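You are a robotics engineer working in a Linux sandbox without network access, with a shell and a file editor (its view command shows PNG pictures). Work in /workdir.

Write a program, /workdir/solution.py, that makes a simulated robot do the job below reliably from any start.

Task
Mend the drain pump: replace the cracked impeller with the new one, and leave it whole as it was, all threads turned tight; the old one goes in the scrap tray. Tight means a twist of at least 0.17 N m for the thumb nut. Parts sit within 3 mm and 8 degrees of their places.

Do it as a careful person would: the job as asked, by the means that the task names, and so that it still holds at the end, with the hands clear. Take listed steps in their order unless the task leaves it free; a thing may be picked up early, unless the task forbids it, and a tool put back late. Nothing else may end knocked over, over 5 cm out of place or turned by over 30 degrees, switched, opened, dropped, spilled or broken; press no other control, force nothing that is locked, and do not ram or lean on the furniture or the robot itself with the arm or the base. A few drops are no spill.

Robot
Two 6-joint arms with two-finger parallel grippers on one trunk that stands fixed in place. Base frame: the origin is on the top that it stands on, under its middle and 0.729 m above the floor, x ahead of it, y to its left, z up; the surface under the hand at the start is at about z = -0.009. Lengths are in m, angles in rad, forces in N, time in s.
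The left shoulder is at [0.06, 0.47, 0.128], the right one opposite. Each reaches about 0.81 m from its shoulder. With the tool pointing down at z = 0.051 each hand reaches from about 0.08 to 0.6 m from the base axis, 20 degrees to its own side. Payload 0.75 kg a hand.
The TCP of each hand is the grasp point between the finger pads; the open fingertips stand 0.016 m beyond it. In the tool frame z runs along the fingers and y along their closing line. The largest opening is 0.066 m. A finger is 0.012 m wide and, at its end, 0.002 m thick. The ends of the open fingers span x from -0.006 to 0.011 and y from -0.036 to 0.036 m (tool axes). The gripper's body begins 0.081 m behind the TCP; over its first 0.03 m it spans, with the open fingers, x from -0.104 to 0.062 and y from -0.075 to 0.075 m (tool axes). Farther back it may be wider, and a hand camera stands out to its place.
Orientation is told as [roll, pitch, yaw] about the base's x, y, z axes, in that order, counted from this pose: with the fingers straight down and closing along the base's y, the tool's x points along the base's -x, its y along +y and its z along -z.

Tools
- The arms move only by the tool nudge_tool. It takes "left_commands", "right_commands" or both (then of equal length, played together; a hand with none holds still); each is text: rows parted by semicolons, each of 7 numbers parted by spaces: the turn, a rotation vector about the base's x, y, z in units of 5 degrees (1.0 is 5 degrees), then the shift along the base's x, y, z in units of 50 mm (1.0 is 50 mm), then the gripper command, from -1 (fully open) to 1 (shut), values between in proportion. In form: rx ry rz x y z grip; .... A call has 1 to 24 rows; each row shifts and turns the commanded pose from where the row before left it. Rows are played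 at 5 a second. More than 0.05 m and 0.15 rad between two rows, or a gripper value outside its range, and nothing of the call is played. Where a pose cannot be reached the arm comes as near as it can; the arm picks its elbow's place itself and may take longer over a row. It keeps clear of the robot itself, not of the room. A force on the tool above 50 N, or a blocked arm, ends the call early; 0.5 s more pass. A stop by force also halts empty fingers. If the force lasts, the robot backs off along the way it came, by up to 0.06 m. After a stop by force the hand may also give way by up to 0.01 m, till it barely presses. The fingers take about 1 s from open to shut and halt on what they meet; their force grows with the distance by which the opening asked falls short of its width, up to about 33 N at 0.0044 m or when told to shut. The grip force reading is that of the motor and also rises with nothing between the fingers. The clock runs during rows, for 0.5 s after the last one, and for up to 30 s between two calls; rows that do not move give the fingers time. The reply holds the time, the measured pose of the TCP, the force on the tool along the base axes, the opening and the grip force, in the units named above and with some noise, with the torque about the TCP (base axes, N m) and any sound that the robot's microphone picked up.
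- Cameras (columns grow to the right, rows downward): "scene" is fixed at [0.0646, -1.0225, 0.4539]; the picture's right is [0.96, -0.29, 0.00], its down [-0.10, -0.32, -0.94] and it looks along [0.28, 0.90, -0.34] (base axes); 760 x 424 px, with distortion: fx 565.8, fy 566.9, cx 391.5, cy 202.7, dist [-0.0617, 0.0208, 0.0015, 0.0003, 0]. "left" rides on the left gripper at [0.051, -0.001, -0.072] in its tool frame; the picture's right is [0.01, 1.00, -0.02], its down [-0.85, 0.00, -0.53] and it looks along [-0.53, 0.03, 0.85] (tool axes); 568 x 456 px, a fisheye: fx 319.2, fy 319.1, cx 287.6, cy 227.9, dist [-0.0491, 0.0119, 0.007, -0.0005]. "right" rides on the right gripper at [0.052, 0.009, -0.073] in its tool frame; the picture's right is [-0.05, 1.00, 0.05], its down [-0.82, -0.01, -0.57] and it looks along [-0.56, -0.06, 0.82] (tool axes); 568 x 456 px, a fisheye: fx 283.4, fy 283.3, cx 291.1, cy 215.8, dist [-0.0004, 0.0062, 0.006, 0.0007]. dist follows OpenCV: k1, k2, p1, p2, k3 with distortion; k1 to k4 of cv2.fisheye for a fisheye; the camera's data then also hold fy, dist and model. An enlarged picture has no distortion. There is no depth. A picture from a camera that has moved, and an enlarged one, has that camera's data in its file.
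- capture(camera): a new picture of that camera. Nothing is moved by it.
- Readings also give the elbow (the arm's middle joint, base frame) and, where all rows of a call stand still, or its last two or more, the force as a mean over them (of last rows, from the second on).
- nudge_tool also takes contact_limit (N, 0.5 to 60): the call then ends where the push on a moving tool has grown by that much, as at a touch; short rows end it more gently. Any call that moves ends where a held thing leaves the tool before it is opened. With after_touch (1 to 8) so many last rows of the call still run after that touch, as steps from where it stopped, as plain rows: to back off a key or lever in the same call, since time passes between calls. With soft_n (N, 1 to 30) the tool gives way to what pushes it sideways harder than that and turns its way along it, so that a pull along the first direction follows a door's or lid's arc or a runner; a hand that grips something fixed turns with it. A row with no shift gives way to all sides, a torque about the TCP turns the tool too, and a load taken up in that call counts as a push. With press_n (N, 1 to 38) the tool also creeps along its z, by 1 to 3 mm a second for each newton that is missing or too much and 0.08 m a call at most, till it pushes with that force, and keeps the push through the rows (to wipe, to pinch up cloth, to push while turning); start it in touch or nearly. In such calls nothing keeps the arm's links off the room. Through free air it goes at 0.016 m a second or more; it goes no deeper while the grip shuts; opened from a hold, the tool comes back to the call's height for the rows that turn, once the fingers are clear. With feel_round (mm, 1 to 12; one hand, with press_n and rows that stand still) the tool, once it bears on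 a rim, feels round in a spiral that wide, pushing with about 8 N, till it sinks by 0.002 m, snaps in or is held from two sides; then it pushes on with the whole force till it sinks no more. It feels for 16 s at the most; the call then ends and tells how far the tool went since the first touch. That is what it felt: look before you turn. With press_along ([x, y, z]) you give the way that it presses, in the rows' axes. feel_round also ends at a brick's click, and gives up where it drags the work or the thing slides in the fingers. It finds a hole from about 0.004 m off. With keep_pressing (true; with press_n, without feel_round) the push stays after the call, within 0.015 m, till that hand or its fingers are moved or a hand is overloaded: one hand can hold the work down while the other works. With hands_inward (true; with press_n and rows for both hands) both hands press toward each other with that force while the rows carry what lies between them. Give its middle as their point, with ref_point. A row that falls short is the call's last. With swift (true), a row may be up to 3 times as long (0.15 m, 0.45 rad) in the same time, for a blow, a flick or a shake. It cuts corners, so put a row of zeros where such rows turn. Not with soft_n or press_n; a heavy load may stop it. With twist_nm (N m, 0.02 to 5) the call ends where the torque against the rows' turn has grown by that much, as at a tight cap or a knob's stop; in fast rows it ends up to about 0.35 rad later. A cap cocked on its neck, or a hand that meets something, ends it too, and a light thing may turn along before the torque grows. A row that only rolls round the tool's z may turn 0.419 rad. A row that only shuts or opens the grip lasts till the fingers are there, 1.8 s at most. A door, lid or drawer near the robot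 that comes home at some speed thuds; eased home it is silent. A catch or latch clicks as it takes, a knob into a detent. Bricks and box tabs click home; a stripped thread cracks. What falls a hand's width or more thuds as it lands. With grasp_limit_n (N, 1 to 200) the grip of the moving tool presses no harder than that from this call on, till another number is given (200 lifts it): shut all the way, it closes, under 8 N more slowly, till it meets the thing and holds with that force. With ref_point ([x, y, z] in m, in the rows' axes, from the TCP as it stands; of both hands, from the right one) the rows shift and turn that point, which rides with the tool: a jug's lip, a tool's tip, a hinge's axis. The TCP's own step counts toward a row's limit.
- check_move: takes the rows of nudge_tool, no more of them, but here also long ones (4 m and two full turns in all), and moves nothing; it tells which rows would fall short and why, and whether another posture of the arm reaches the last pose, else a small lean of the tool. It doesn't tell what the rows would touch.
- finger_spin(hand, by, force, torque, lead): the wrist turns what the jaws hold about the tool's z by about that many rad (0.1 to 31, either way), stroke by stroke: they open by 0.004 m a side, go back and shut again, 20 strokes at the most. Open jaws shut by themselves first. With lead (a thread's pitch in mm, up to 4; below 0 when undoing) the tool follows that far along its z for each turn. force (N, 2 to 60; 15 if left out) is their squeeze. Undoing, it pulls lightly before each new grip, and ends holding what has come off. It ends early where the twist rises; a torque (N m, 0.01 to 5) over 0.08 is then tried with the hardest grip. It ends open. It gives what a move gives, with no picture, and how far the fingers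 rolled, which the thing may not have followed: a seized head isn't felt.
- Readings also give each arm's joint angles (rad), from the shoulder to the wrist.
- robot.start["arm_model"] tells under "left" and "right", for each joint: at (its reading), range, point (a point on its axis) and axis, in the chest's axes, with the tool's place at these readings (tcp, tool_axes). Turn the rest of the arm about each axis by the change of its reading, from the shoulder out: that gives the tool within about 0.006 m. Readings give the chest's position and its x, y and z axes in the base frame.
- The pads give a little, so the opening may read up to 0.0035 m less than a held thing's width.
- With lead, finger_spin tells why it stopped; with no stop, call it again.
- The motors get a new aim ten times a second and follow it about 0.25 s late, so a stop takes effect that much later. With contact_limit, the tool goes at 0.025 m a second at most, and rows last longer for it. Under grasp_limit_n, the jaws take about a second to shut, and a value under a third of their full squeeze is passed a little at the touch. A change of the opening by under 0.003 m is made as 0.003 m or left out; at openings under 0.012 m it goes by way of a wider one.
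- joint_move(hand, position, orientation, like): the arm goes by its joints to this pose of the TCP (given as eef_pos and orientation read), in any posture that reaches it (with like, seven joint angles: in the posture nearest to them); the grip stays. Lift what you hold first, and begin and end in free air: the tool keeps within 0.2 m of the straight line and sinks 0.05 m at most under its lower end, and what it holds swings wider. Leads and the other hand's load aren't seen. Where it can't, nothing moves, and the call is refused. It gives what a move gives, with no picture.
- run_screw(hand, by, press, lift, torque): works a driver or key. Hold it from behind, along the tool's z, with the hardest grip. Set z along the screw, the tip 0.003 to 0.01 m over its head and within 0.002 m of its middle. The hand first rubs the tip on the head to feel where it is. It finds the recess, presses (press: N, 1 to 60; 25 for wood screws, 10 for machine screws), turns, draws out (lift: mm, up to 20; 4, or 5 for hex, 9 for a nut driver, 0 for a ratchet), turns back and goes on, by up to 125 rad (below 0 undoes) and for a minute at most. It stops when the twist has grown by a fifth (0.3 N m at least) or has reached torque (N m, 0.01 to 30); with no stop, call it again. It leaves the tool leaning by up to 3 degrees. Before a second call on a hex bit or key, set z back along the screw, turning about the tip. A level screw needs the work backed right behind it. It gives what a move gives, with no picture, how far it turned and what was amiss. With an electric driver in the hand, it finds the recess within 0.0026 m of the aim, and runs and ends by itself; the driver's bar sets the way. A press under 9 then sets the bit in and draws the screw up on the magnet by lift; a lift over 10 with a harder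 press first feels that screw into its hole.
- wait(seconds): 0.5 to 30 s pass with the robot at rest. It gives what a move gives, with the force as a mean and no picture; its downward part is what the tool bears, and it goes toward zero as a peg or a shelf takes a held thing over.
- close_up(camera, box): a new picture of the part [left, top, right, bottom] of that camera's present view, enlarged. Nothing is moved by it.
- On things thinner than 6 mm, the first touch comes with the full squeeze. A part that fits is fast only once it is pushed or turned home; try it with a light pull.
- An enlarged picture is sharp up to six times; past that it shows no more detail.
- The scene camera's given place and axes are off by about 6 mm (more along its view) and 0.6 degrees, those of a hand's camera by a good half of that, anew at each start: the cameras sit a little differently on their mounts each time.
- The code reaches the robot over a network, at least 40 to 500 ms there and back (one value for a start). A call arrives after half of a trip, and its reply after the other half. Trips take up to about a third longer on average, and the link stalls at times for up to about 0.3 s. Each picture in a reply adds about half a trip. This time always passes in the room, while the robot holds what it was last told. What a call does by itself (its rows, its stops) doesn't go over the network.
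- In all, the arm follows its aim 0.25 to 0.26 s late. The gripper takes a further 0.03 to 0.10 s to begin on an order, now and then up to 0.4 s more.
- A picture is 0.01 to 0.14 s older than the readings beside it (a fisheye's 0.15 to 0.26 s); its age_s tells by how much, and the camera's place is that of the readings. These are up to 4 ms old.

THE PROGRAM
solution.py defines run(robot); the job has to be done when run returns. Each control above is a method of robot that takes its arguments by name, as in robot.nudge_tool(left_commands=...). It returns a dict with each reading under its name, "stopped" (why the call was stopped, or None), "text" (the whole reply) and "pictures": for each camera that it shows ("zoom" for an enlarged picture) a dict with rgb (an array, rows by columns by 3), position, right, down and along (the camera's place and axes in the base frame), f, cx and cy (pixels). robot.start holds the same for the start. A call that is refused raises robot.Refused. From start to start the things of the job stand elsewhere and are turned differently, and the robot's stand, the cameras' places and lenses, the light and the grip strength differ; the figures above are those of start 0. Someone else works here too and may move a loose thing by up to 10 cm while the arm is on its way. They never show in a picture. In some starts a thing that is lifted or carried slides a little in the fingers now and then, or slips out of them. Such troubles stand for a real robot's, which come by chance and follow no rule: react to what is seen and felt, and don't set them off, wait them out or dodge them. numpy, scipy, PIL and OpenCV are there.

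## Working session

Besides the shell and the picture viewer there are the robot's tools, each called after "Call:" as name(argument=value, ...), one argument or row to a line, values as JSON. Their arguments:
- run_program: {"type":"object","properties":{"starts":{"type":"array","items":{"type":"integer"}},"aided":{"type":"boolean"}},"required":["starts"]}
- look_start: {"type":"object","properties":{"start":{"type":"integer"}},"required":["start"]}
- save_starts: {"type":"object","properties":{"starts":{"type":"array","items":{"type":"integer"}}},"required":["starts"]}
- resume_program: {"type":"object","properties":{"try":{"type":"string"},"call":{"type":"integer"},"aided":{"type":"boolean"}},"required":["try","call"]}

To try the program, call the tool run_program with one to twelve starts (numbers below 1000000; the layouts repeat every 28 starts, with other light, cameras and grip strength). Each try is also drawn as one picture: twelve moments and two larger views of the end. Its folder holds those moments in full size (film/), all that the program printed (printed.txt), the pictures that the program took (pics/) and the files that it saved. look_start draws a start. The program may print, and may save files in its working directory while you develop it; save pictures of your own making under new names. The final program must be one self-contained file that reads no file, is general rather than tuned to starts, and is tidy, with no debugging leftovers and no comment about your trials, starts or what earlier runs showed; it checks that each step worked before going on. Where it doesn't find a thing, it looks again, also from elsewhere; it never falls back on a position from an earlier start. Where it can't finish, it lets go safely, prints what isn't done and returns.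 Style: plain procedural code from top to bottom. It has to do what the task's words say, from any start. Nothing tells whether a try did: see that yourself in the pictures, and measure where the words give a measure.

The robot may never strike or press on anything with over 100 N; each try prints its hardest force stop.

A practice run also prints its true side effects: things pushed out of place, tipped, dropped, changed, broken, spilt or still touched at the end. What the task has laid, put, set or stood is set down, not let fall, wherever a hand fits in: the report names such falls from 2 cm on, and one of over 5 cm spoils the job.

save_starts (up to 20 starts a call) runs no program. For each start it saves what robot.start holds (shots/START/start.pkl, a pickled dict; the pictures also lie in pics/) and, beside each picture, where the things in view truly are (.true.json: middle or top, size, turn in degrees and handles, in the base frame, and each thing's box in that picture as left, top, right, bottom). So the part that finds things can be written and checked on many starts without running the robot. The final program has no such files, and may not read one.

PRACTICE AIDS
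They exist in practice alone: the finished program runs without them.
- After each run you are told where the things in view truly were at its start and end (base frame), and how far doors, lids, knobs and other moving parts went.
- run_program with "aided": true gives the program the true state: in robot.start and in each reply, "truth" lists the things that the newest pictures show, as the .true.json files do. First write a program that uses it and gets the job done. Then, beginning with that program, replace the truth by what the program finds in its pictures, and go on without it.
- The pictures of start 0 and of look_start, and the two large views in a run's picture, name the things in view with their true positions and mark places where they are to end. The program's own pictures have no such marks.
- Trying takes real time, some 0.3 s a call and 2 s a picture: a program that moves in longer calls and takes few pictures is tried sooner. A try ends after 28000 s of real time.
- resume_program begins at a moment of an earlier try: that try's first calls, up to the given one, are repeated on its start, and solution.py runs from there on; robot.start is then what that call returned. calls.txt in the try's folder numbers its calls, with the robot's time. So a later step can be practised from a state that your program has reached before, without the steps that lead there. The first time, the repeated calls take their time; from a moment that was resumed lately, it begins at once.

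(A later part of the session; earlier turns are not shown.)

Call:
run_program(
  starts=[133,137,132,134,135,138,139,126,127,124,125,119],
)

```text
start 133: the program ran to its end; ended at 1176 s after 838 calls; force stops 0; side effects: none; picture: runs/040_start133/film.png
truly, at the start (base frame, m): new impeller middle [0.207, -0.15, 0.013], turned 24.0 degrees; pump housing middle [0.263, -0.014, 0.089], turned -76.0 degrees; inlet cover middle [0.279, -0.01, 0.123], turned -76.0 degrees; thumb nut middle [0.267, 0.04, 0.123], turned -76.0 degrees; thumb nut middle [0.291, -0.06, 0.123], turned -76.0 degrees; scrap top [0.356, -0.149, 0.006], turned -175.0 degrees; scrap tray middle [0.356, -0.149, 0.013], turned -175.0 degrees; pump motor middle [0.284, -0.009, 0.065], turned -76.0 degrees; pump repair board middle [0.279, -0.01, -0.003], turned -76.0 degrees; leaflet middle [0.608, -0.303, 0.123], turned -77.0 degrees
truly, at the end (base frame, m): new impeller middle [0.278, -0.009, 0.083], turned 42.0 degrees; pump housing middle [0.262, -0.011, 0.089], turned -79.0 degrees; inlet cover middle [0.278, -0.008, 0.123], turned -79.0 degrees; thumb nut middle [0.268, 0.042, 0.123], turned -159.0 degrees; thumb nut middle [0.289, -0.059, 0.123], turned -5.0 degrees; cracked impeller middle [0.348, -0.145, 0.017], turned -113.0 degrees; scrap top [0.357, -0.149, 0.006], turned -175.0 degrees; scrap tray middle [0.357, -0.149, 0.013], turned -175.0 degrees; pump motor middle [0.283, -0.007, 0.065], turned -79.0 degrees; pump repair board middle [0.279, -0.01, -0.003], turned -76.0 degrees; leaflet middle [0.608, -0.303, 0.123], turned -77.0 degrees
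truly, parts that move: iron heat dial turns from 0 (shut) to 270 (open) degrees: 0 at the start, 0 to 0 on the way, 0 at the end
Interrupted at the right nut: the pump is not to be seen in its place
The new impeller is in, the pump is closed with both nuts tight, and the old impeller lies in the tray.

start 137: the program ran to its end; ended at 1267 s after 903 calls; force stops 0; side effects: none; picture: runs/040_start137/film.png
truly, at the start (base frame, m): new impeller middle [0.144, -0.192, 0.013], turned -112.0 degrees; pump housing middle [0.222, -0.037, 0.086], turned -81.0 degrees; inlet cover middle [0.238, -0.034, 0.12], turned -81.0 degrees; thumb nut middle [0.23, 0.016, 0.12], turned -81.0 degrees; thumb nut middle [0.246, -0.084, 0.12], turned -81.0 degrees; scrap top [0.327, -0.274, 0.006], turned 96.0 degrees; pump motor middle [0.242, -0.033, 0.063], turned -81.0 degrees; pump repair board middle [0.241, -0.022, -0.004], turned -84.0 degrees; scrap tray middle [0.327, -0.274, 0.013], turned 96.0 degrees; leaflet middle [0.525, -0.353, 0.123], turned -84.0 degrees
truly, at the end (base frame, m): new impeller middle [0.238, -0.034, 0.08], turned -86.0 degrees; pump housing middle [0.222, -0.034, 0.086], turned -85.0 degrees; inlet cover middle [0.237, -0.033, 0.12], turned -84.0 degrees; thumb nut middle [0.233, 0.017, 0.12], turned -85.0 degrees; thumb nut middle [0.243, -0.083, 0.12], turned 75.0 degrees; cracked impeller middle [0.317, -0.27, 0.017], turned -83.0 degrees; scrap top [0.326, -0.274, 0.006], turned 96.0 degrees; scrap tray middle [0.326, -0.274, 0.013], turned 96.0 degrees; stain remover bottle middle [0.385, 0.517, 0.106], turned 37.0 degrees; pump motor middle [0.243, -0.033, 0.063], turned -85.0 degrees; leaflet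 middle [0.525, -0.353, 0.123], turned -84.0 degrees; pump repair board middle [0.241, -0.022, -0.004], turned -84.0 degrees
truly, parts that move: iron heat dial turns from 0 (shut) to 270 (open) degrees: 0 at the start, 0 to 0 on the way, 0 at the end
Interrupted at the left nut: stopped in row 5 (left hand): the held thing left the tool; the commanded pose is now the measured one
Interrupted at the left nut: stopped in row 17 (left hand): the held thing left the tool; the commanded pose is now the measured one
Interrupted at the right nut: the pump is not to be seen in its place
The new impeller is in, the pump is closed with both nuts tight, and the old impeller lies in the tray.

start 132: the program ran to its end; ended at 1188 s after 809 calls; force stops 0; side effects: none; picture: runs/040_start132/film.png
truly, at the start (base frame, m): new impeller middle [0.123, -0.135, 0.021], turned 98.0 degrees; pump housing middle [0.207, 0.003, 0.093], turned -93.0 degrees; inlet cover middle [0.223, 0.003, 0.126], turned -93.0 degrees; thumb nut middle [0.226, 0.052, 0.126], turned -93.0 degrees; thumb nut middle [0.221, -0.046, 0.126], turned -93.0 degrees; scrap top [0.317, -0.233, 0.015], turned 100.0 degrees; scrap tray middle [0.317, -0.233, 0.022], turned 100.0 degrees; pump motor middle [0.228, 0.002, 0.07], turned -93.0 degrees; pump repair board middle [0.223, -0.007, 0.005], turned -84.0 degrees; leaflet middle [0.506, -0.34, 0.132], turned -84.0 degrees; iron heat dial middle [0.72, 0.049, 0.244], turned to 0.0 degrees (shut 0.0, open 270.0); iron middle [0.718, 0.065, 0.24], turned -84.0 degrees
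truly, at the end (base frame, m): new impeller middle [0.226, 0.008, 0.088], turned 87.0 degrees; pump housing middle [0.21, 0.009, 0.093], turned -92.0 degrees; inlet cover middle [0.225, 0.009, 0.126], turned -92.0 degrees; thumb nut middle [0.228, 0.057, 0.126], turned -97.0 degrees; thumb nut middle [0.224, -0.041, 0.126], turned -5.0 degrees; cracked impeller middle [0.312, -0.23, 0.025], turned -21.0 degrees; scrap top [0.317, -0.232, 0.015], turned 100.0 degrees; scrap tray middle [0.317, -0.232, 0.022], turned 100.0 degrees; leaflet middle [0.506, -0.34, 0.132], turned -84.0 degrees; pump motor middle [0.231, 0.008, 0.07], turned -92.0 degrees; pump repair board middle [0.223, -0.007, 0.005], turned -84.0 degrees
truly, parts that move: iron heat dial turns from 0 (shut) to 270 (open) degrees: 0 at the start, 0 to 0 on the way, 0 at the end
The new impeller is in, the pump is closed with both nuts tight, and the old impeller lies in the tray.

start 134: the program ran to its end; ended at 1138 s after 768 calls; force stops 0; side effects: none; picture: runs/040_start134/film.png
truly, at the start (base frame, m): new impeller middle [0.12, -0.151, 0.015], turned 131.0 degrees; pump housing middle [0.215, -0.012, 0.089], turned -92.0 degrees; inlet cover middle [0.231, -0.013, 0.123], turned -92.0 degrees; thumb nut middle [0.234, 0.038, 0.123], turned -92.0 degrees; thumb nut middle [0.229, -0.063, 0.123], turned -92.0 degrees; scrap top [0.281, -0.243, 0.009], turned 102.0 degrees; pump motor middle [0.236, -0.013, 0.066], turned -92.0 degrees; pump repair board middle [0.223, -0.03, -0.001], turned -90.0 degrees; scrap tray middle [0.281, -0.243, 0.016], turned 102.0 degrees; leaflet middle [0.479, -0.392, 0.126], turned -89.0 degrees; iron heat dial middle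 [0.723, -0.024, 0.227], turned to 0.0 degrees (shut 0.0, open 270.0); iron middle [0.723, -0.01, 0.223], turned -90.0 degrees
truly, at the end (base frame, m): new impeller middle [0.233, -0.013, 0.083], turned 149.0 degrees; pump housing middle [0.217, -0.011, 0.089], turned -92.0 degrees; inlet cover middle [0.233, -0.012, 0.123], turned -92.0 degrees; thumb nut middle [0.235, 0.038, 0.123], turned 69.0 degrees; thumb nut middle [0.232, -0.063, 0.123], turned 160.0 degrees; cracked impeller middle [0.273, -0.243, 0.019], turned -76.0 degrees; scrap top [0.281, -0.243, 0.009], turned 102.0 degrees; scrap tray middle [0.281, -0.243, 0.016], turned 102.0 degrees; leaflet middle [0.479, -0.392, 0.126], turned -89.0 degrees; pump motor middle [0.238, -0.012, 0.066], turned -92.0 degrees; pump repair board middle [0.223, -0.03, -0.001], turned -90.0 degrees
truly, parts that move: iron heat dial turns from 0 (shut) to 270 (open) degrees: 0 at the start, 0 to 0 on the way, 0 at the end
The new impeller is in, the pump is closed with both nuts tight, and the old impeller lies in the tray.

start 135: the program ran to its end; ended at 1140 s after 793 calls; force stops 0; side effects: none; picture: runs/040_start135/film.png
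truly, at the start (base frame, m): new impeller middle [0.15, -0.089, 0.014], turned 95.0 degrees; pump housing middle [0.202, 0.013, 0.089], turned -69.0 degrees; inlet cover middle [0.217, 0.019, 0.123], turned -69.0 degrees; thumb nut middle [0.199, 0.067, 0.123], turned -69.0 degrees; thumb nut middle [0.235, -0.028, 0.123], turned -69.0 degrees; scrap top [0.342, -0.229, 0.007], turned 101.0 degrees; scrap tray middle [0.342, -0.229, 0.014], turned 101.0 degrees; pump motor middle [0.222, 0.021, 0.065], turned -69.0 degrees; leaflet middle [0.535, -0.307, 0.124], turned -80.0 degrees; canning jar middle [0.332, -0.436, 0.048], turned 43.0 degrees; pump repair board middle [0.224, 0.002, -0.003], turned -80.0 degrees; iron heat dial middle [0.716, 0.095, 0.235], turned to 0.0 degrees (shut 0.0, open 270.0); cream pillowcase middle [0.781, -0.289, 0.155], its own corners [[0.633, -0.129, 0.152], [0.634, -0.136, 0.154], [0.632, -0.135, 0.155], [0.64, -0.13, 0.156]], 28% lying open; iron middle [0.713, 0.11, 0.232], turned -80.0 degrees
truly, at the end (base frame, m): new impeller middle [0.218, 0.014, 0.083], turned 103.0 degrees; pump housing middle [0.201, 0.011, 0.088], turned -78.0 degrees; inlet cover middle [0.217, 0.014, 0.123], turned -77.0 degrees; thumb nut middle [0.206, 0.064, 0.123], turned -152.0 degrees; thumb nut middle [0.229, -0.036, 0.123], turned -63.0 degrees; cracked impeller middle [0.329, -0.23, 0.018], turned -78.0 degrees; scrap top [0.342, -0.23, 0.007], turned 101.0 degrees; canning jar middle [0.332, -0.436, 0.048], turned 43.0 degrees; scrap tray middle [0.342, -0.23, 0.014], turned 101.0 degrees; foam seal can middle [0.359, 0.512, 0.087], turned -96.0 degrees; pump motor middle [0.222, 0.015, 0.065], turned -77.0 degrees; leaflet middle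 [0.535, -0.307, 0.124], turned -80.0 degrees; pump repair board middle [0.224, 0.001, -0.003], turned -80.0 degrees
truly, parts that move: iron heat dial turns from 0 (shut) to 270 (open) degrees: 0 at the start, 0 to 0 on the way, 0 at the end
The new impeller is in, the pump is closed with both nuts tight, and the old impeller lies in the tray.

start 138: the program ran to its end; ended at 1115 s after 763 calls; force stops 0; side effects: none; picture: runs/040_start138/film.png
truly, at the start (base frame, m): new impeller middle [0.106, -0.045, 0.014], turned 133.0 degrees; pump housing middle [0.206, -0.023, 0.087], turned -88.0 degrees; inlet cover middle [0.222, -0.023, 0.12], turned -88.0 degrees; thumb nut middle [0.22, 0.027, 0.12], turned -88.0 degrees; thumb nut middle [0.224, -0.072, 0.12], turned -88.0 degrees; scrap top [0.291, -0.271, 0.008], turned 88.0 degrees; pump motor middle [0.227, -0.023, 0.064], turned -88.0 degrees; scrap tray middle [0.291, -0.271, 0.015], turned 88.0 degrees; leaflet middle [0.474, -0.39, 0.125], turned -87.0 degrees; pump repair board middle [0.207, -0.031, -0.002], turned -88.0 degrees; cream pillowcase middle [0.715, -0.4, 0.155], its own corners [[0.592, -0.221, 0.152], [0.592, -0.228, 0.154], [0.59, -0.226, 0.156], [0.599, -0.222, 0.157]], 28% lying open; iron heat dial middle [0.707, -0.01, 0.228], turned to 0.0 degrees (shut 0.0, open 270.0); iron middle [0.706, 0.004, 0.225], turned -88.0 degrees; ironing board middle [0.716, -0.305, -0.289], turned -88.0 degrees
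truly, at the end (base frame, m): new impeller middle [0.224, -0.021, 0.081], turned 152.0 degrees; pump housing middle [0.208, -0.02, 0.087], turned -91.0 degrees; inlet cover middle [0.223, -0.02, 0.12], turned -91.0 degrees; thumb nut middle [0.224, 0.029, 0.12], turned 98.0 degrees; thumb nut middle [0.223, -0.07, 0.12], turned 168.0 degrees; cracked impeller middle [0.284, -0.267, 0.018], turned -92.0 degrees; scrap top [0.29, -0.27, 0.008], turned 88.0 degrees; scrap tray middle [0.29, -0.27, 0.015], turned 88.0 degrees; wood glue bottle middle [0.359, 0.452, 0.067], turned -1.0 degrees; leaflet middle [0.474, -0.39, 0.125], turned -87.0 degrees; pump motor middle [0.229, -0.021, 0.064], turned -91.0 degrees; pump repair board middle [0.206, -0.03, -0.002], turned -88.0 degrees
truly, parts that move: iron heat dial turns from 0 (shut) to 270 (open) degrees: 0 at the start, 0 to 0 on the way, 0 at the end
The new impeller is in, the pump is closed with both nuts tight, and the old impeller lies in the tray.

start 139: the program ran to its end; ended at 1208 s after 782 calls; force stops 0; side effects: none; picture: runs/040_start139/film.png
truly, at the start (base frame, m): new impeller middle [0.136, -0.065, 0.022], turned -6.0 degrees; pump housing middle [0.245, -0.012, 0.098], turned -88.0 degrees; inlet cover middle [0.261, -0.012, 0.133], turned -88.0 degrees; thumb nut middle [0.26, 0.04, 0.133], turned -88.0 degrees; thumb nut middle [0.263, -0.064, 0.133], turned -88.0 degrees; scrap top [0.301, -0.246, 0.015], turned 90.0 degrees; pump motor middle [0.266, -0.012, 0.074], turned -88.0 degrees; scrap tray middle [0.301, -0.246, 0.022], turned 90.0 degrees; pump repair board middle [0.26, -0.022, 0.005], turned -90.0 degrees; leaflet middle [0.518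, -0.389, 0.132], turned -89.0 degrees
truly, at the end (base frame, m): new impeller middle [0.266, -0.007, 0.092], turned -28.0 degrees; pump housing middle [0.249, -0.007, 0.098], turned -88.0 degrees; inlet cover middle [0.265, -0.006, 0.133], turned -88.0 degrees; thumb nut middle [0.264, 0.045, 0.133], turned -146.0 degrees; thumb nut middle [0.268, -0.058, 0.133], turned -38.0 degrees; cracked impeller middle [0.296, -0.244, 0.026], turned -90.0 degrees; scrap top [0.301, -0.246, 0.015], turned 90.0 degrees; scrap tray middle [0.301, -0.246, 0.022], turned 90.0 degrees; bleach jug middle [0.441, 0.498, 0.145], turned 149.0 degrees; leaflet middle [0.518, -0.389, 0.132], turned -89.0 degrees; pump motor middle [0.271, -0.006, 0.074], turned -88.0 degrees; pump repair board middle [0.259, -0.022, 0.005], turned -90.0 degrees
truly, parts that move: iron heat dial turns from 0 (shut) to 270 (open) degrees: 0 at the start, 0 to 0 on the way, 0 at the end
The new impeller is in, the pump is closed with both nuts tight, and the old impeller lies in the tray.

start 126: the program ran to its end; ended at 1109 s after 808 calls; force stops 0; side effects: none; picture: runs/040_start126/film.png
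truly, at the start (base frame, m): new impeller middle [0.191, -0.133, 0.02], turned -179.0 degrees; pump housing middle [0.215, -0.028, 0.091], turned -91.0 degrees; inlet cover middle [0.23, -0.029, 0.123], turned -91.0 degrees; thumb nut middle [0.231, 0.019, 0.123], turned -91.0 degrees; thumb nut middle [0.229, -0.077, 0.123], turned -91.0 degrees; scrap top [0.302, -0.244, 0.014], turned 109.0 degrees; pump motor middle [0.235, -0.029, 0.069], turned -91.0 degrees; pump repair board middle [0.223, -0.033, 0.004], turned -84.0 degrees; scrap tray middle [0.302, -0.244, 0.021], turned 109.0 degrees; leaflet middle [0.508, -0.373, 0.131], turned -84.0 degrees; iron heat dial middle [0.72, 0.026, 0.241], turned to 0.0 degrees (shut 0.0, open 270.0); iron middle [0.718, 0.042, 0.237], turned -84.0 degrees
truly, at the end (base frame, m): new impeller middle [0.23, -0.031, 0.085], turned -153.0 degrees; pump housing middle [0.214, -0.029, 0.091], turned -93.0 degrees; inlet cover middle [0.23, -0.029, 0.123], turned -93.0 degrees; thumb nut middle [0.232, 0.018, 0.123], turned -64.0 degrees; thumb nut middle [0.227, -0.078, 0.123], turned 18.0 degrees; cracked impeller middle [0.292, -0.247, 0.024], turned -71.0 degrees; scrap top [0.302, -0.245, 0.014], turned 109.0 degrees; scrap tray middle [0.302, -0.245, 0.021], turned 109.0 degrees; gloss black can middle [0.371, 0.481, 0.094], turned 47.0 degrees; foam seal can middle [-0.089, 0.32, 0.094], turned -103.0 degrees; leaflet middle [0.508, -0.373, 0.131], turned -84.0 degrees; pump motor middle [0.234, -0.03, 0.069], turned -93.0 degrees; pump repair board middle [0.223, -0.033, 0.004], turned -84.0 degrees
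truly, parts that move: iron heat dial turns from 0 (shut) to 270 (open) degrees: 0 at the start, 0 to 0 on the way, 0 at the end
The new impeller is in, the pump is closed with both nuts tight, and the old impeller lies in the tray.

start 127: the program ran to its end; ended at 1073 s after 775 calls; force stops 0; side effects: none; picture: runs/040_start127/film.png
truly, at the start (base frame, m): new impeller middle [0.125, -0.074, 0.013], turned 125.0 degrees; pump housing middle [0.203, 0.023, 0.087], turned -70.0 degrees; inlet cover middle [0.218, 0.029, 0.121], turned -70.0 degrees; thumb nut middle [0.201, 0.076, 0.121], turned -70.0 degrees; thumb nut middle [0.235, -0.019, 0.121], turned -70.0 degrees; scrap top [0.342, -0.198, 0.007], turned 97.0 degrees; scrap tray middle [0.342, -0.198, 0.014], turned 97.0 degrees; pump motor middle [0.223, 0.03, 0.064], turned -70.0 degrees; pump repair board middle [0.219, 0.013, -0.003], turned -78.0 degrees; leaflet middle [0.542, -0.289, 0.124], turned -79.0 degrees; iron heat dial middle [0.708, 0.121, 0.23], turned to 0.0 degrees (shut 0.0, open 270.0); iron middle [0.704, 0.135, 0.226], turned -78.0 degrees; gloss black can middle [0.336, 0.528, 0.086], turned 124.0 degrees
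truly, at the end (base frame, m): new impeller middle [0.212, 0.034, 0.081], turned 167.0 degrees; pump housing middle [0.196, 0.03, 0.087], turned -74.0 degrees; inlet cover middle [0.212, 0.035, 0.121], turned -72.0 degrees; thumb nut middle [0.198, 0.082, 0.121], turned 58.0 degrees; thumb nut middle [0.227, -0.014, 0.121], turned -163.0 degrees; cracked impeller middle [0.332, -0.195, 0.017], turned -81.0 degrees; scrap top [0.341, -0.198, 0.007], turned 97.0 degrees; scrap tray middle [0.341, -0.198, 0.014], turned 97.0 degrees; gloss black can middle [0.336, 0.528, 0.086], turned 124.0 degrees; pump motor middle [0.217, 0.035, 0.064], turned -73.0 degrees; leaflet middle [0.542, -0.289, 0.124], turned -79.0 degrees; pump repair board middle [0.219, 0.013, -0.003], turned -78.0 degrees
truly, parts that move: iron heat dial turns from 0 (shut) to 270 (open) degrees: 0 at the start, 0 to 0 on the way, 0 at the end
The new impeller is in, the pump is closed with both nuts tight, and the old impeller lies in the tray.

start 124: the program ran to its end; ended at 1394 s after 914 calls; force stops 0; side effects: none; picture: runs/040_start124/film.png
truly, at the start (base frame, m): new impeller middle [0.196, -0.183, 0.02], turned -128.0 degrees; pump housing middle [0.215, -0.007, 0.095], turned -88.0 degrees; inlet cover middle [0.232, -0.007, 0.129], turned -88.0 degrees; thumb nut middle [0.23, 0.044, 0.129], turned -88.0 degrees; thumb nut middle [0.233, -0.057, 0.129], turned -88.0 degrees; scrap top [0.333, -0.254, 0.013], turned 91.0 degrees; pump motor middle [0.237, -0.006, 0.071], turned -88.0 degrees; scrap tray middle [0.333, -0.254, 0.02], turned 91.0 degrees; pump repair board middle [0.234, -0.018, 0.003], turned -85.0 degrees; leaflet middle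 [0.509, -0.357, 0.13], turned -85.0 degrees; iron heat dial middle [0.732, 0.028, 0.235], turned to 0.0 degrees (shut 0.0, open 270.0); iron middle [0.731, 0.043, 0.232], turned -85.0 degrees
truly, at the end (base frame, m): new impeller middle [0.23, -0.006, 0.089], turned -90.0 degrees; pump housing middle [0.214, -0.006, 0.095], turned -89.0 degrees; inlet cover middle [0.23, -0.005, 0.129], turned -88.0 degrees; thumb nut middle [0.229, 0.045, 0.129], turned -86.0 degrees; thumb nut middle [0.232, -0.057, 0.129], turned -77.0 degrees; cracked impeller middle [0.322, -0.251, 0.024], turned -89.0 degrees; scrap top [0.333, -0.254, 0.013], turned 91.0 degrees; scrap tray middle [0.333, -0.254, 0.02], turned 91.0 degrees; leaflet middle [0.509, -0.357, 0.13], turned -85.0 degrees; washing soda box middle [0.398, 0.539, 0.093], turned -4.0 degrees; pump motor middle [0.235, -0.006, 0.071], turned -88.0 degrees; pump repair board middle [0.234, -0.018, 0.003], turned -85.0 degrees
truly, parts that move: iron heat dial turns from 0 (shut) to 270 (open) degrees: 0 at the start, 0 to 0 on the way, 0 at the end
Interrupted at the right nut: stopped in row 6 (right hand): the held thing left the tool; the commanded pose is now the measured one
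The new impeller is in, the pump is closed with both nuts tight, and the old impeller lies in the tray.

start 125: the program ran to its end; ended at 1355 s after 865 calls; force stops 0; side effects: none; picture: runs/040_start125/film.png
truly, at the start (base frame, m): new impeller middle [0.176, -0.116, 0.015], turned 41.0 degrees; pump housing middle [0.239, 0.012, 0.085], turned -80.0 degrees; inlet cover middle [0.254, 0.015, 0.117], turned -80.0 degrees; thumb nut middle [0.246, 0.062, 0.117], turned -80.0 degrees; thumb nut middle [0.263, -0.033, 0.117], turned -80.0 degrees; scrap top [0.358, -0.206, 0.009], turned 112.0 degrees; pump motor middle [0.259, 0.016, 0.063], turned -80.0 degrees; scrap tray middle [0.358, -0.206, 0.016], turned 112.0 degrees; pump repair board middle [0.249, 0.005, -0.001], turned -77.0 degrees; leaflet middle [0.57, -0.291, 0.126], turned -77.0 degrees; iron heat dial middle [0.736, 0.12, 0.237], turned to 0.0 degrees (shut 0.0, open 270.0); iron middle [0.732, 0.135, 0.234], turned -77.0 degrees
truly, at the end (base frame, m): new impeller middle [0.257, 0.013, 0.079], turned 94.0 degrees; pump housing middle [0.242, 0.013, 0.085], turned -85.0 degrees; inlet cover middle [0.257, 0.014, 0.117], turned -86.0 degrees; thumb nut middle [0.254, 0.062, 0.117], turned 145.0 degrees; thumb nut middle [0.261, -0.034, 0.117], turned -66.0 degrees; cracked impeller middle [0.35, -0.205, 0.019], turned -68.0 degrees; scrap top [0.357, -0.206, 0.009], turned 112.0 degrees; scrap tray middle [0.357, -0.206, 0.016], turned 112.0 degrees; foam seal can middle [0.331, 0.539, 0.088], turned 46.0 degrees; pump motor middle [0.262, 0.014, 0.063], turned -85.0 degrees; empty jar middle [-0.107, 0.326, 0.051], turned -3.0 degrees; pump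 repair board middle [0.248, 0.005, -0.001], turned -77.0 degrees; leaflet middle [0.57, -0.291, 0.126], turned -77.0 degrees
truly, parts that move: iron heat dial turns from 0 (shut) to 270 (open) degrees: 0 at the start, 0 to 0 on the way, 0 at the end
The new impeller is in, the pump is closed with both nuts tight, and the old impeller lies in the tray.

start 119: the program ran to its end; ended at 1236 s after 891 calls; force stops 0; side effects: none; picture: runs/040_start119/film.png
truly, at the start (base frame, m): new impeller middle [0.151, -0.211, 0.02], turned -173.0 degrees; pump housing middle [0.201, -0.048, 0.095], turned -102.0 degrees; inlet cover middle [0.218, -0.051, 0.129], turned -102.0 degrees; thumb nut middle [0.228, -0.001, 0.129], turned -102.0 degrees; thumb nut middle [0.207, -0.101, 0.129], turned -102.0 degrees; scrap top [0.264, -0.269, 0.013], turned -87.0 degrees; laundry detergent middle [0.418, 0.483, 0.141], turned -168.0 degrees; scrap tray middle [0.264, -0.269, 0.02], turned -87.0 degrees; leaflet middle [0.469, -0.407, 0.131], turned -91.0 degrees; pump motor middle [0.222, -0.052, 0.071], turned -102.0 degrees
truly, at the end (base frame, m): pump housing middle [0.205, -0.039, 0.095], turned -102.0 degrees; inlet cover middle [0.22, -0.042, 0.129], turned -102.0 degrees; thumb nut middle [0.232, 0.009, 0.129], turned -36.0 degrees; thumb nut middle [0.211, -0.091, 0.129], turned 139.0 degrees; cracked impeller middle [0.26, -0.279, 0.024], turned -85.0 degrees; scrap top [0.263, -0.268, 0.013], turned -87.0 degrees; scrap tray middle [0.263, -0.268, 0.02], turned -87.0 degrees; laundry detergent middle [0.418, 0.483, 0.141], turned -168.0 degrees; leaflet middle [0.469, -0.407, 0.131], turned -91.0 degrees; pump motor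 middle [0.226, -0.042, 0.071], turned -102.0 degrees; pump repair board middle [0.22, -0.04, 0.004], turned -91.0 degrees
The new impeller is in, the pump is closed with both nuts tight, and the old impeller lies in the tray.
```

```bash
cd /workdir && ls && wc -l src/*.py && python3 sm.py 040 2>&1 | cut -c1-220 | head -120
```

```text
P.json
bak
build.py
cams.pkl
cams.py
dev.py
devmodels.py
e1.py
ed.py
fing.py
fr.py
imp.py
jt.py
k.py
k2.py
kin.py
leads.py
lg.py
lift.py
mont.py
obs.pkl
off.py
pics
pl.py
plot.py
rect.py
refit.py
runs
shots
sm.py
solution.py
src
start0
summ.py
t.py
tmp
tq.py
tr.py
tr2.py
tray.py
tw.py
v
x1.py
x2.py
x3.py
x4.py
x5.py
x6.py
x7.py
x8.py
  192 src/a_geom.py
   66 src/b_parts.py
  141 src/c_vision.py
  323 src/d_motion.py
  143 src/e_look.py
  368 src/f_find.py
  168 src/g_handle.py
  106 src/h_nuts.py
  173 src/y_job.py
   43 src/z_dev.py
 1723 total
== 040_start119 moves ['0:13/1'] chi 17.0 min scores pump 0.61 seated 0.62 locate 0.72 pull 20.0
    TIGHT 0.21 0.27 0.28 0.34 0.36] rub 0.040 6    TIGHT 0.17 0.3 0.28 0.31 0.35] rub 0.059 6
== 040_start124 moves [] chi 8.3 min scores pump 0.63 seated 0.06 locate 0.14 pull 20.0
    TIGHT 0.17 0.25 0.22 0.32 0.32] rub 0.056 6    TIGHT 0.18 0.19 0.22 0.33 0.41] rub 0.055 6
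    [212] TEXT nudge_tool ['heard: thud', 'stopped in row 6 (right hand): the held thing left the tool; the commanded pose is now the 
    [212] TROUBLE right nut stopped in row 6 (right hand): the held thing left the tool; the commanded pose is now the measured one 
== 040_start125 moves ['8:5/-2', '9:7/-6'] chi 9.5 min scores pump 0.63 seated 0.69 locate 0.68 pull 38.0
    TIGHT 0.27 0.24 0.32 0.4 ] rub 0.065 5    TIGHT 0.28 0.26 0.27 0.3 0.39] rub 0.051 7
== 040_start126 moves [] chi 8.7 min scores pump 0.61 seated 0.69 locate 0.71 pull 20.0
    TIGHT 0.2 0.28 0.3 0.3 0.38] rub 0.033 5    TIGHT 0.17 0.25 0.28 0.32 0.33] rub 0.055 7
== 040_start127 moves ['8:5/0'] chi 5.3 min scores pump 0.66 seated 0.63 locate 0.10 pull 11.0
    TIGHT 0.23 0.31 0.29 0.32 0.34] rub 0.049 7    TIGHT 0.16 0.09 0.27 0.35 0.33] rub 0.062 4
== 040_start132 moves ['0:5/5'] chi 7.1 min scores pump 0.62 seated 0.79 locate 0.70 pull 38.0
    TIGHT 0.17 0.21 0.26 0.32 0.42] rub 0.068 7    TIGHT 0.25 0.26 0.3 0.31 0.34] rub 0.056 6
== 040_start133 moves [] chi 123.2 min scores pump 0.49 seated 0.65 locate 0.09 pull 41.0
    TIGHT 0.16 0.21 0.28 0.32 0.35] rub 0.050 6    TIGHT 0.19 0.23 0.27 0.32 0.35] rub 0.055 6
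    [217] TROUBLE right nut the pump is not to be seen in its place 
== 040_start134 moves [] chi 5.1 min scores pump 0.67 seated 0.65 locate 0.71 pull 20.0
    TIGHT 0.05 0.29 0.3 0.3 0.34] rub 0.080 4    TIGHT 0.21 0.24 0.27 0.33 0.34] rub 0.058 6
== 040_start135 moves ['9:5/-4'] chi 20.7 min scores pump 0.54 seated 0.67 locate 0.73 pull 8.0
    TIGHT 0.25 0.27 0.31 0.3 0.39] rub 0.049 8    TIGHT 0.15 0.17 0.24 0.3 0.32] rub 0.039 5
== 040_start137 moves [] chi 113.3 min scores pump 0.53 seated 0.05 locate 0.68 pull 11.0
    TIGHT 0.17 0.21 0.23 0.32 0.34] rub 0.056 5    TIGHT 0.13 0.24 0.26 0.29 0.34] rub 0.054 4
    [137] TROUBLE left nut stopped in row 5 (left hand): the held thing left the tool; the commanded pose is now the measured one 
    [164] TROUBLE left nut stopped in row 17 (left hand): the held thing left the tool; the commanded pose is now the measured one 
    [279] TROUBLE right nut the pump is not to be seen in its place 
== 040_start138 moves ['9:5/-3'] chi 10.9 min scores pump 0.58 seated 0.70 locate 0.70 pull 23.0
    TIGHT 0.2 0.24 0.23 0.3 0.36] rub 0.062 6    TIGHT 0.23 0.27 0.29 0.32 0.36] rub 0.059 7
== 040_start139 moves ['8:5/4', '9:3/-4'] chi 5.2 min scores pump 0.62 seated 0.67 locate 0.71 pull 11.0
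    TIGHT 0.15 0.2 0.22 0.3 0.34] rub 0.055 5    TIGHT 0.19 0.2 0.17 0.31 0.39] rub 0.070 6
```

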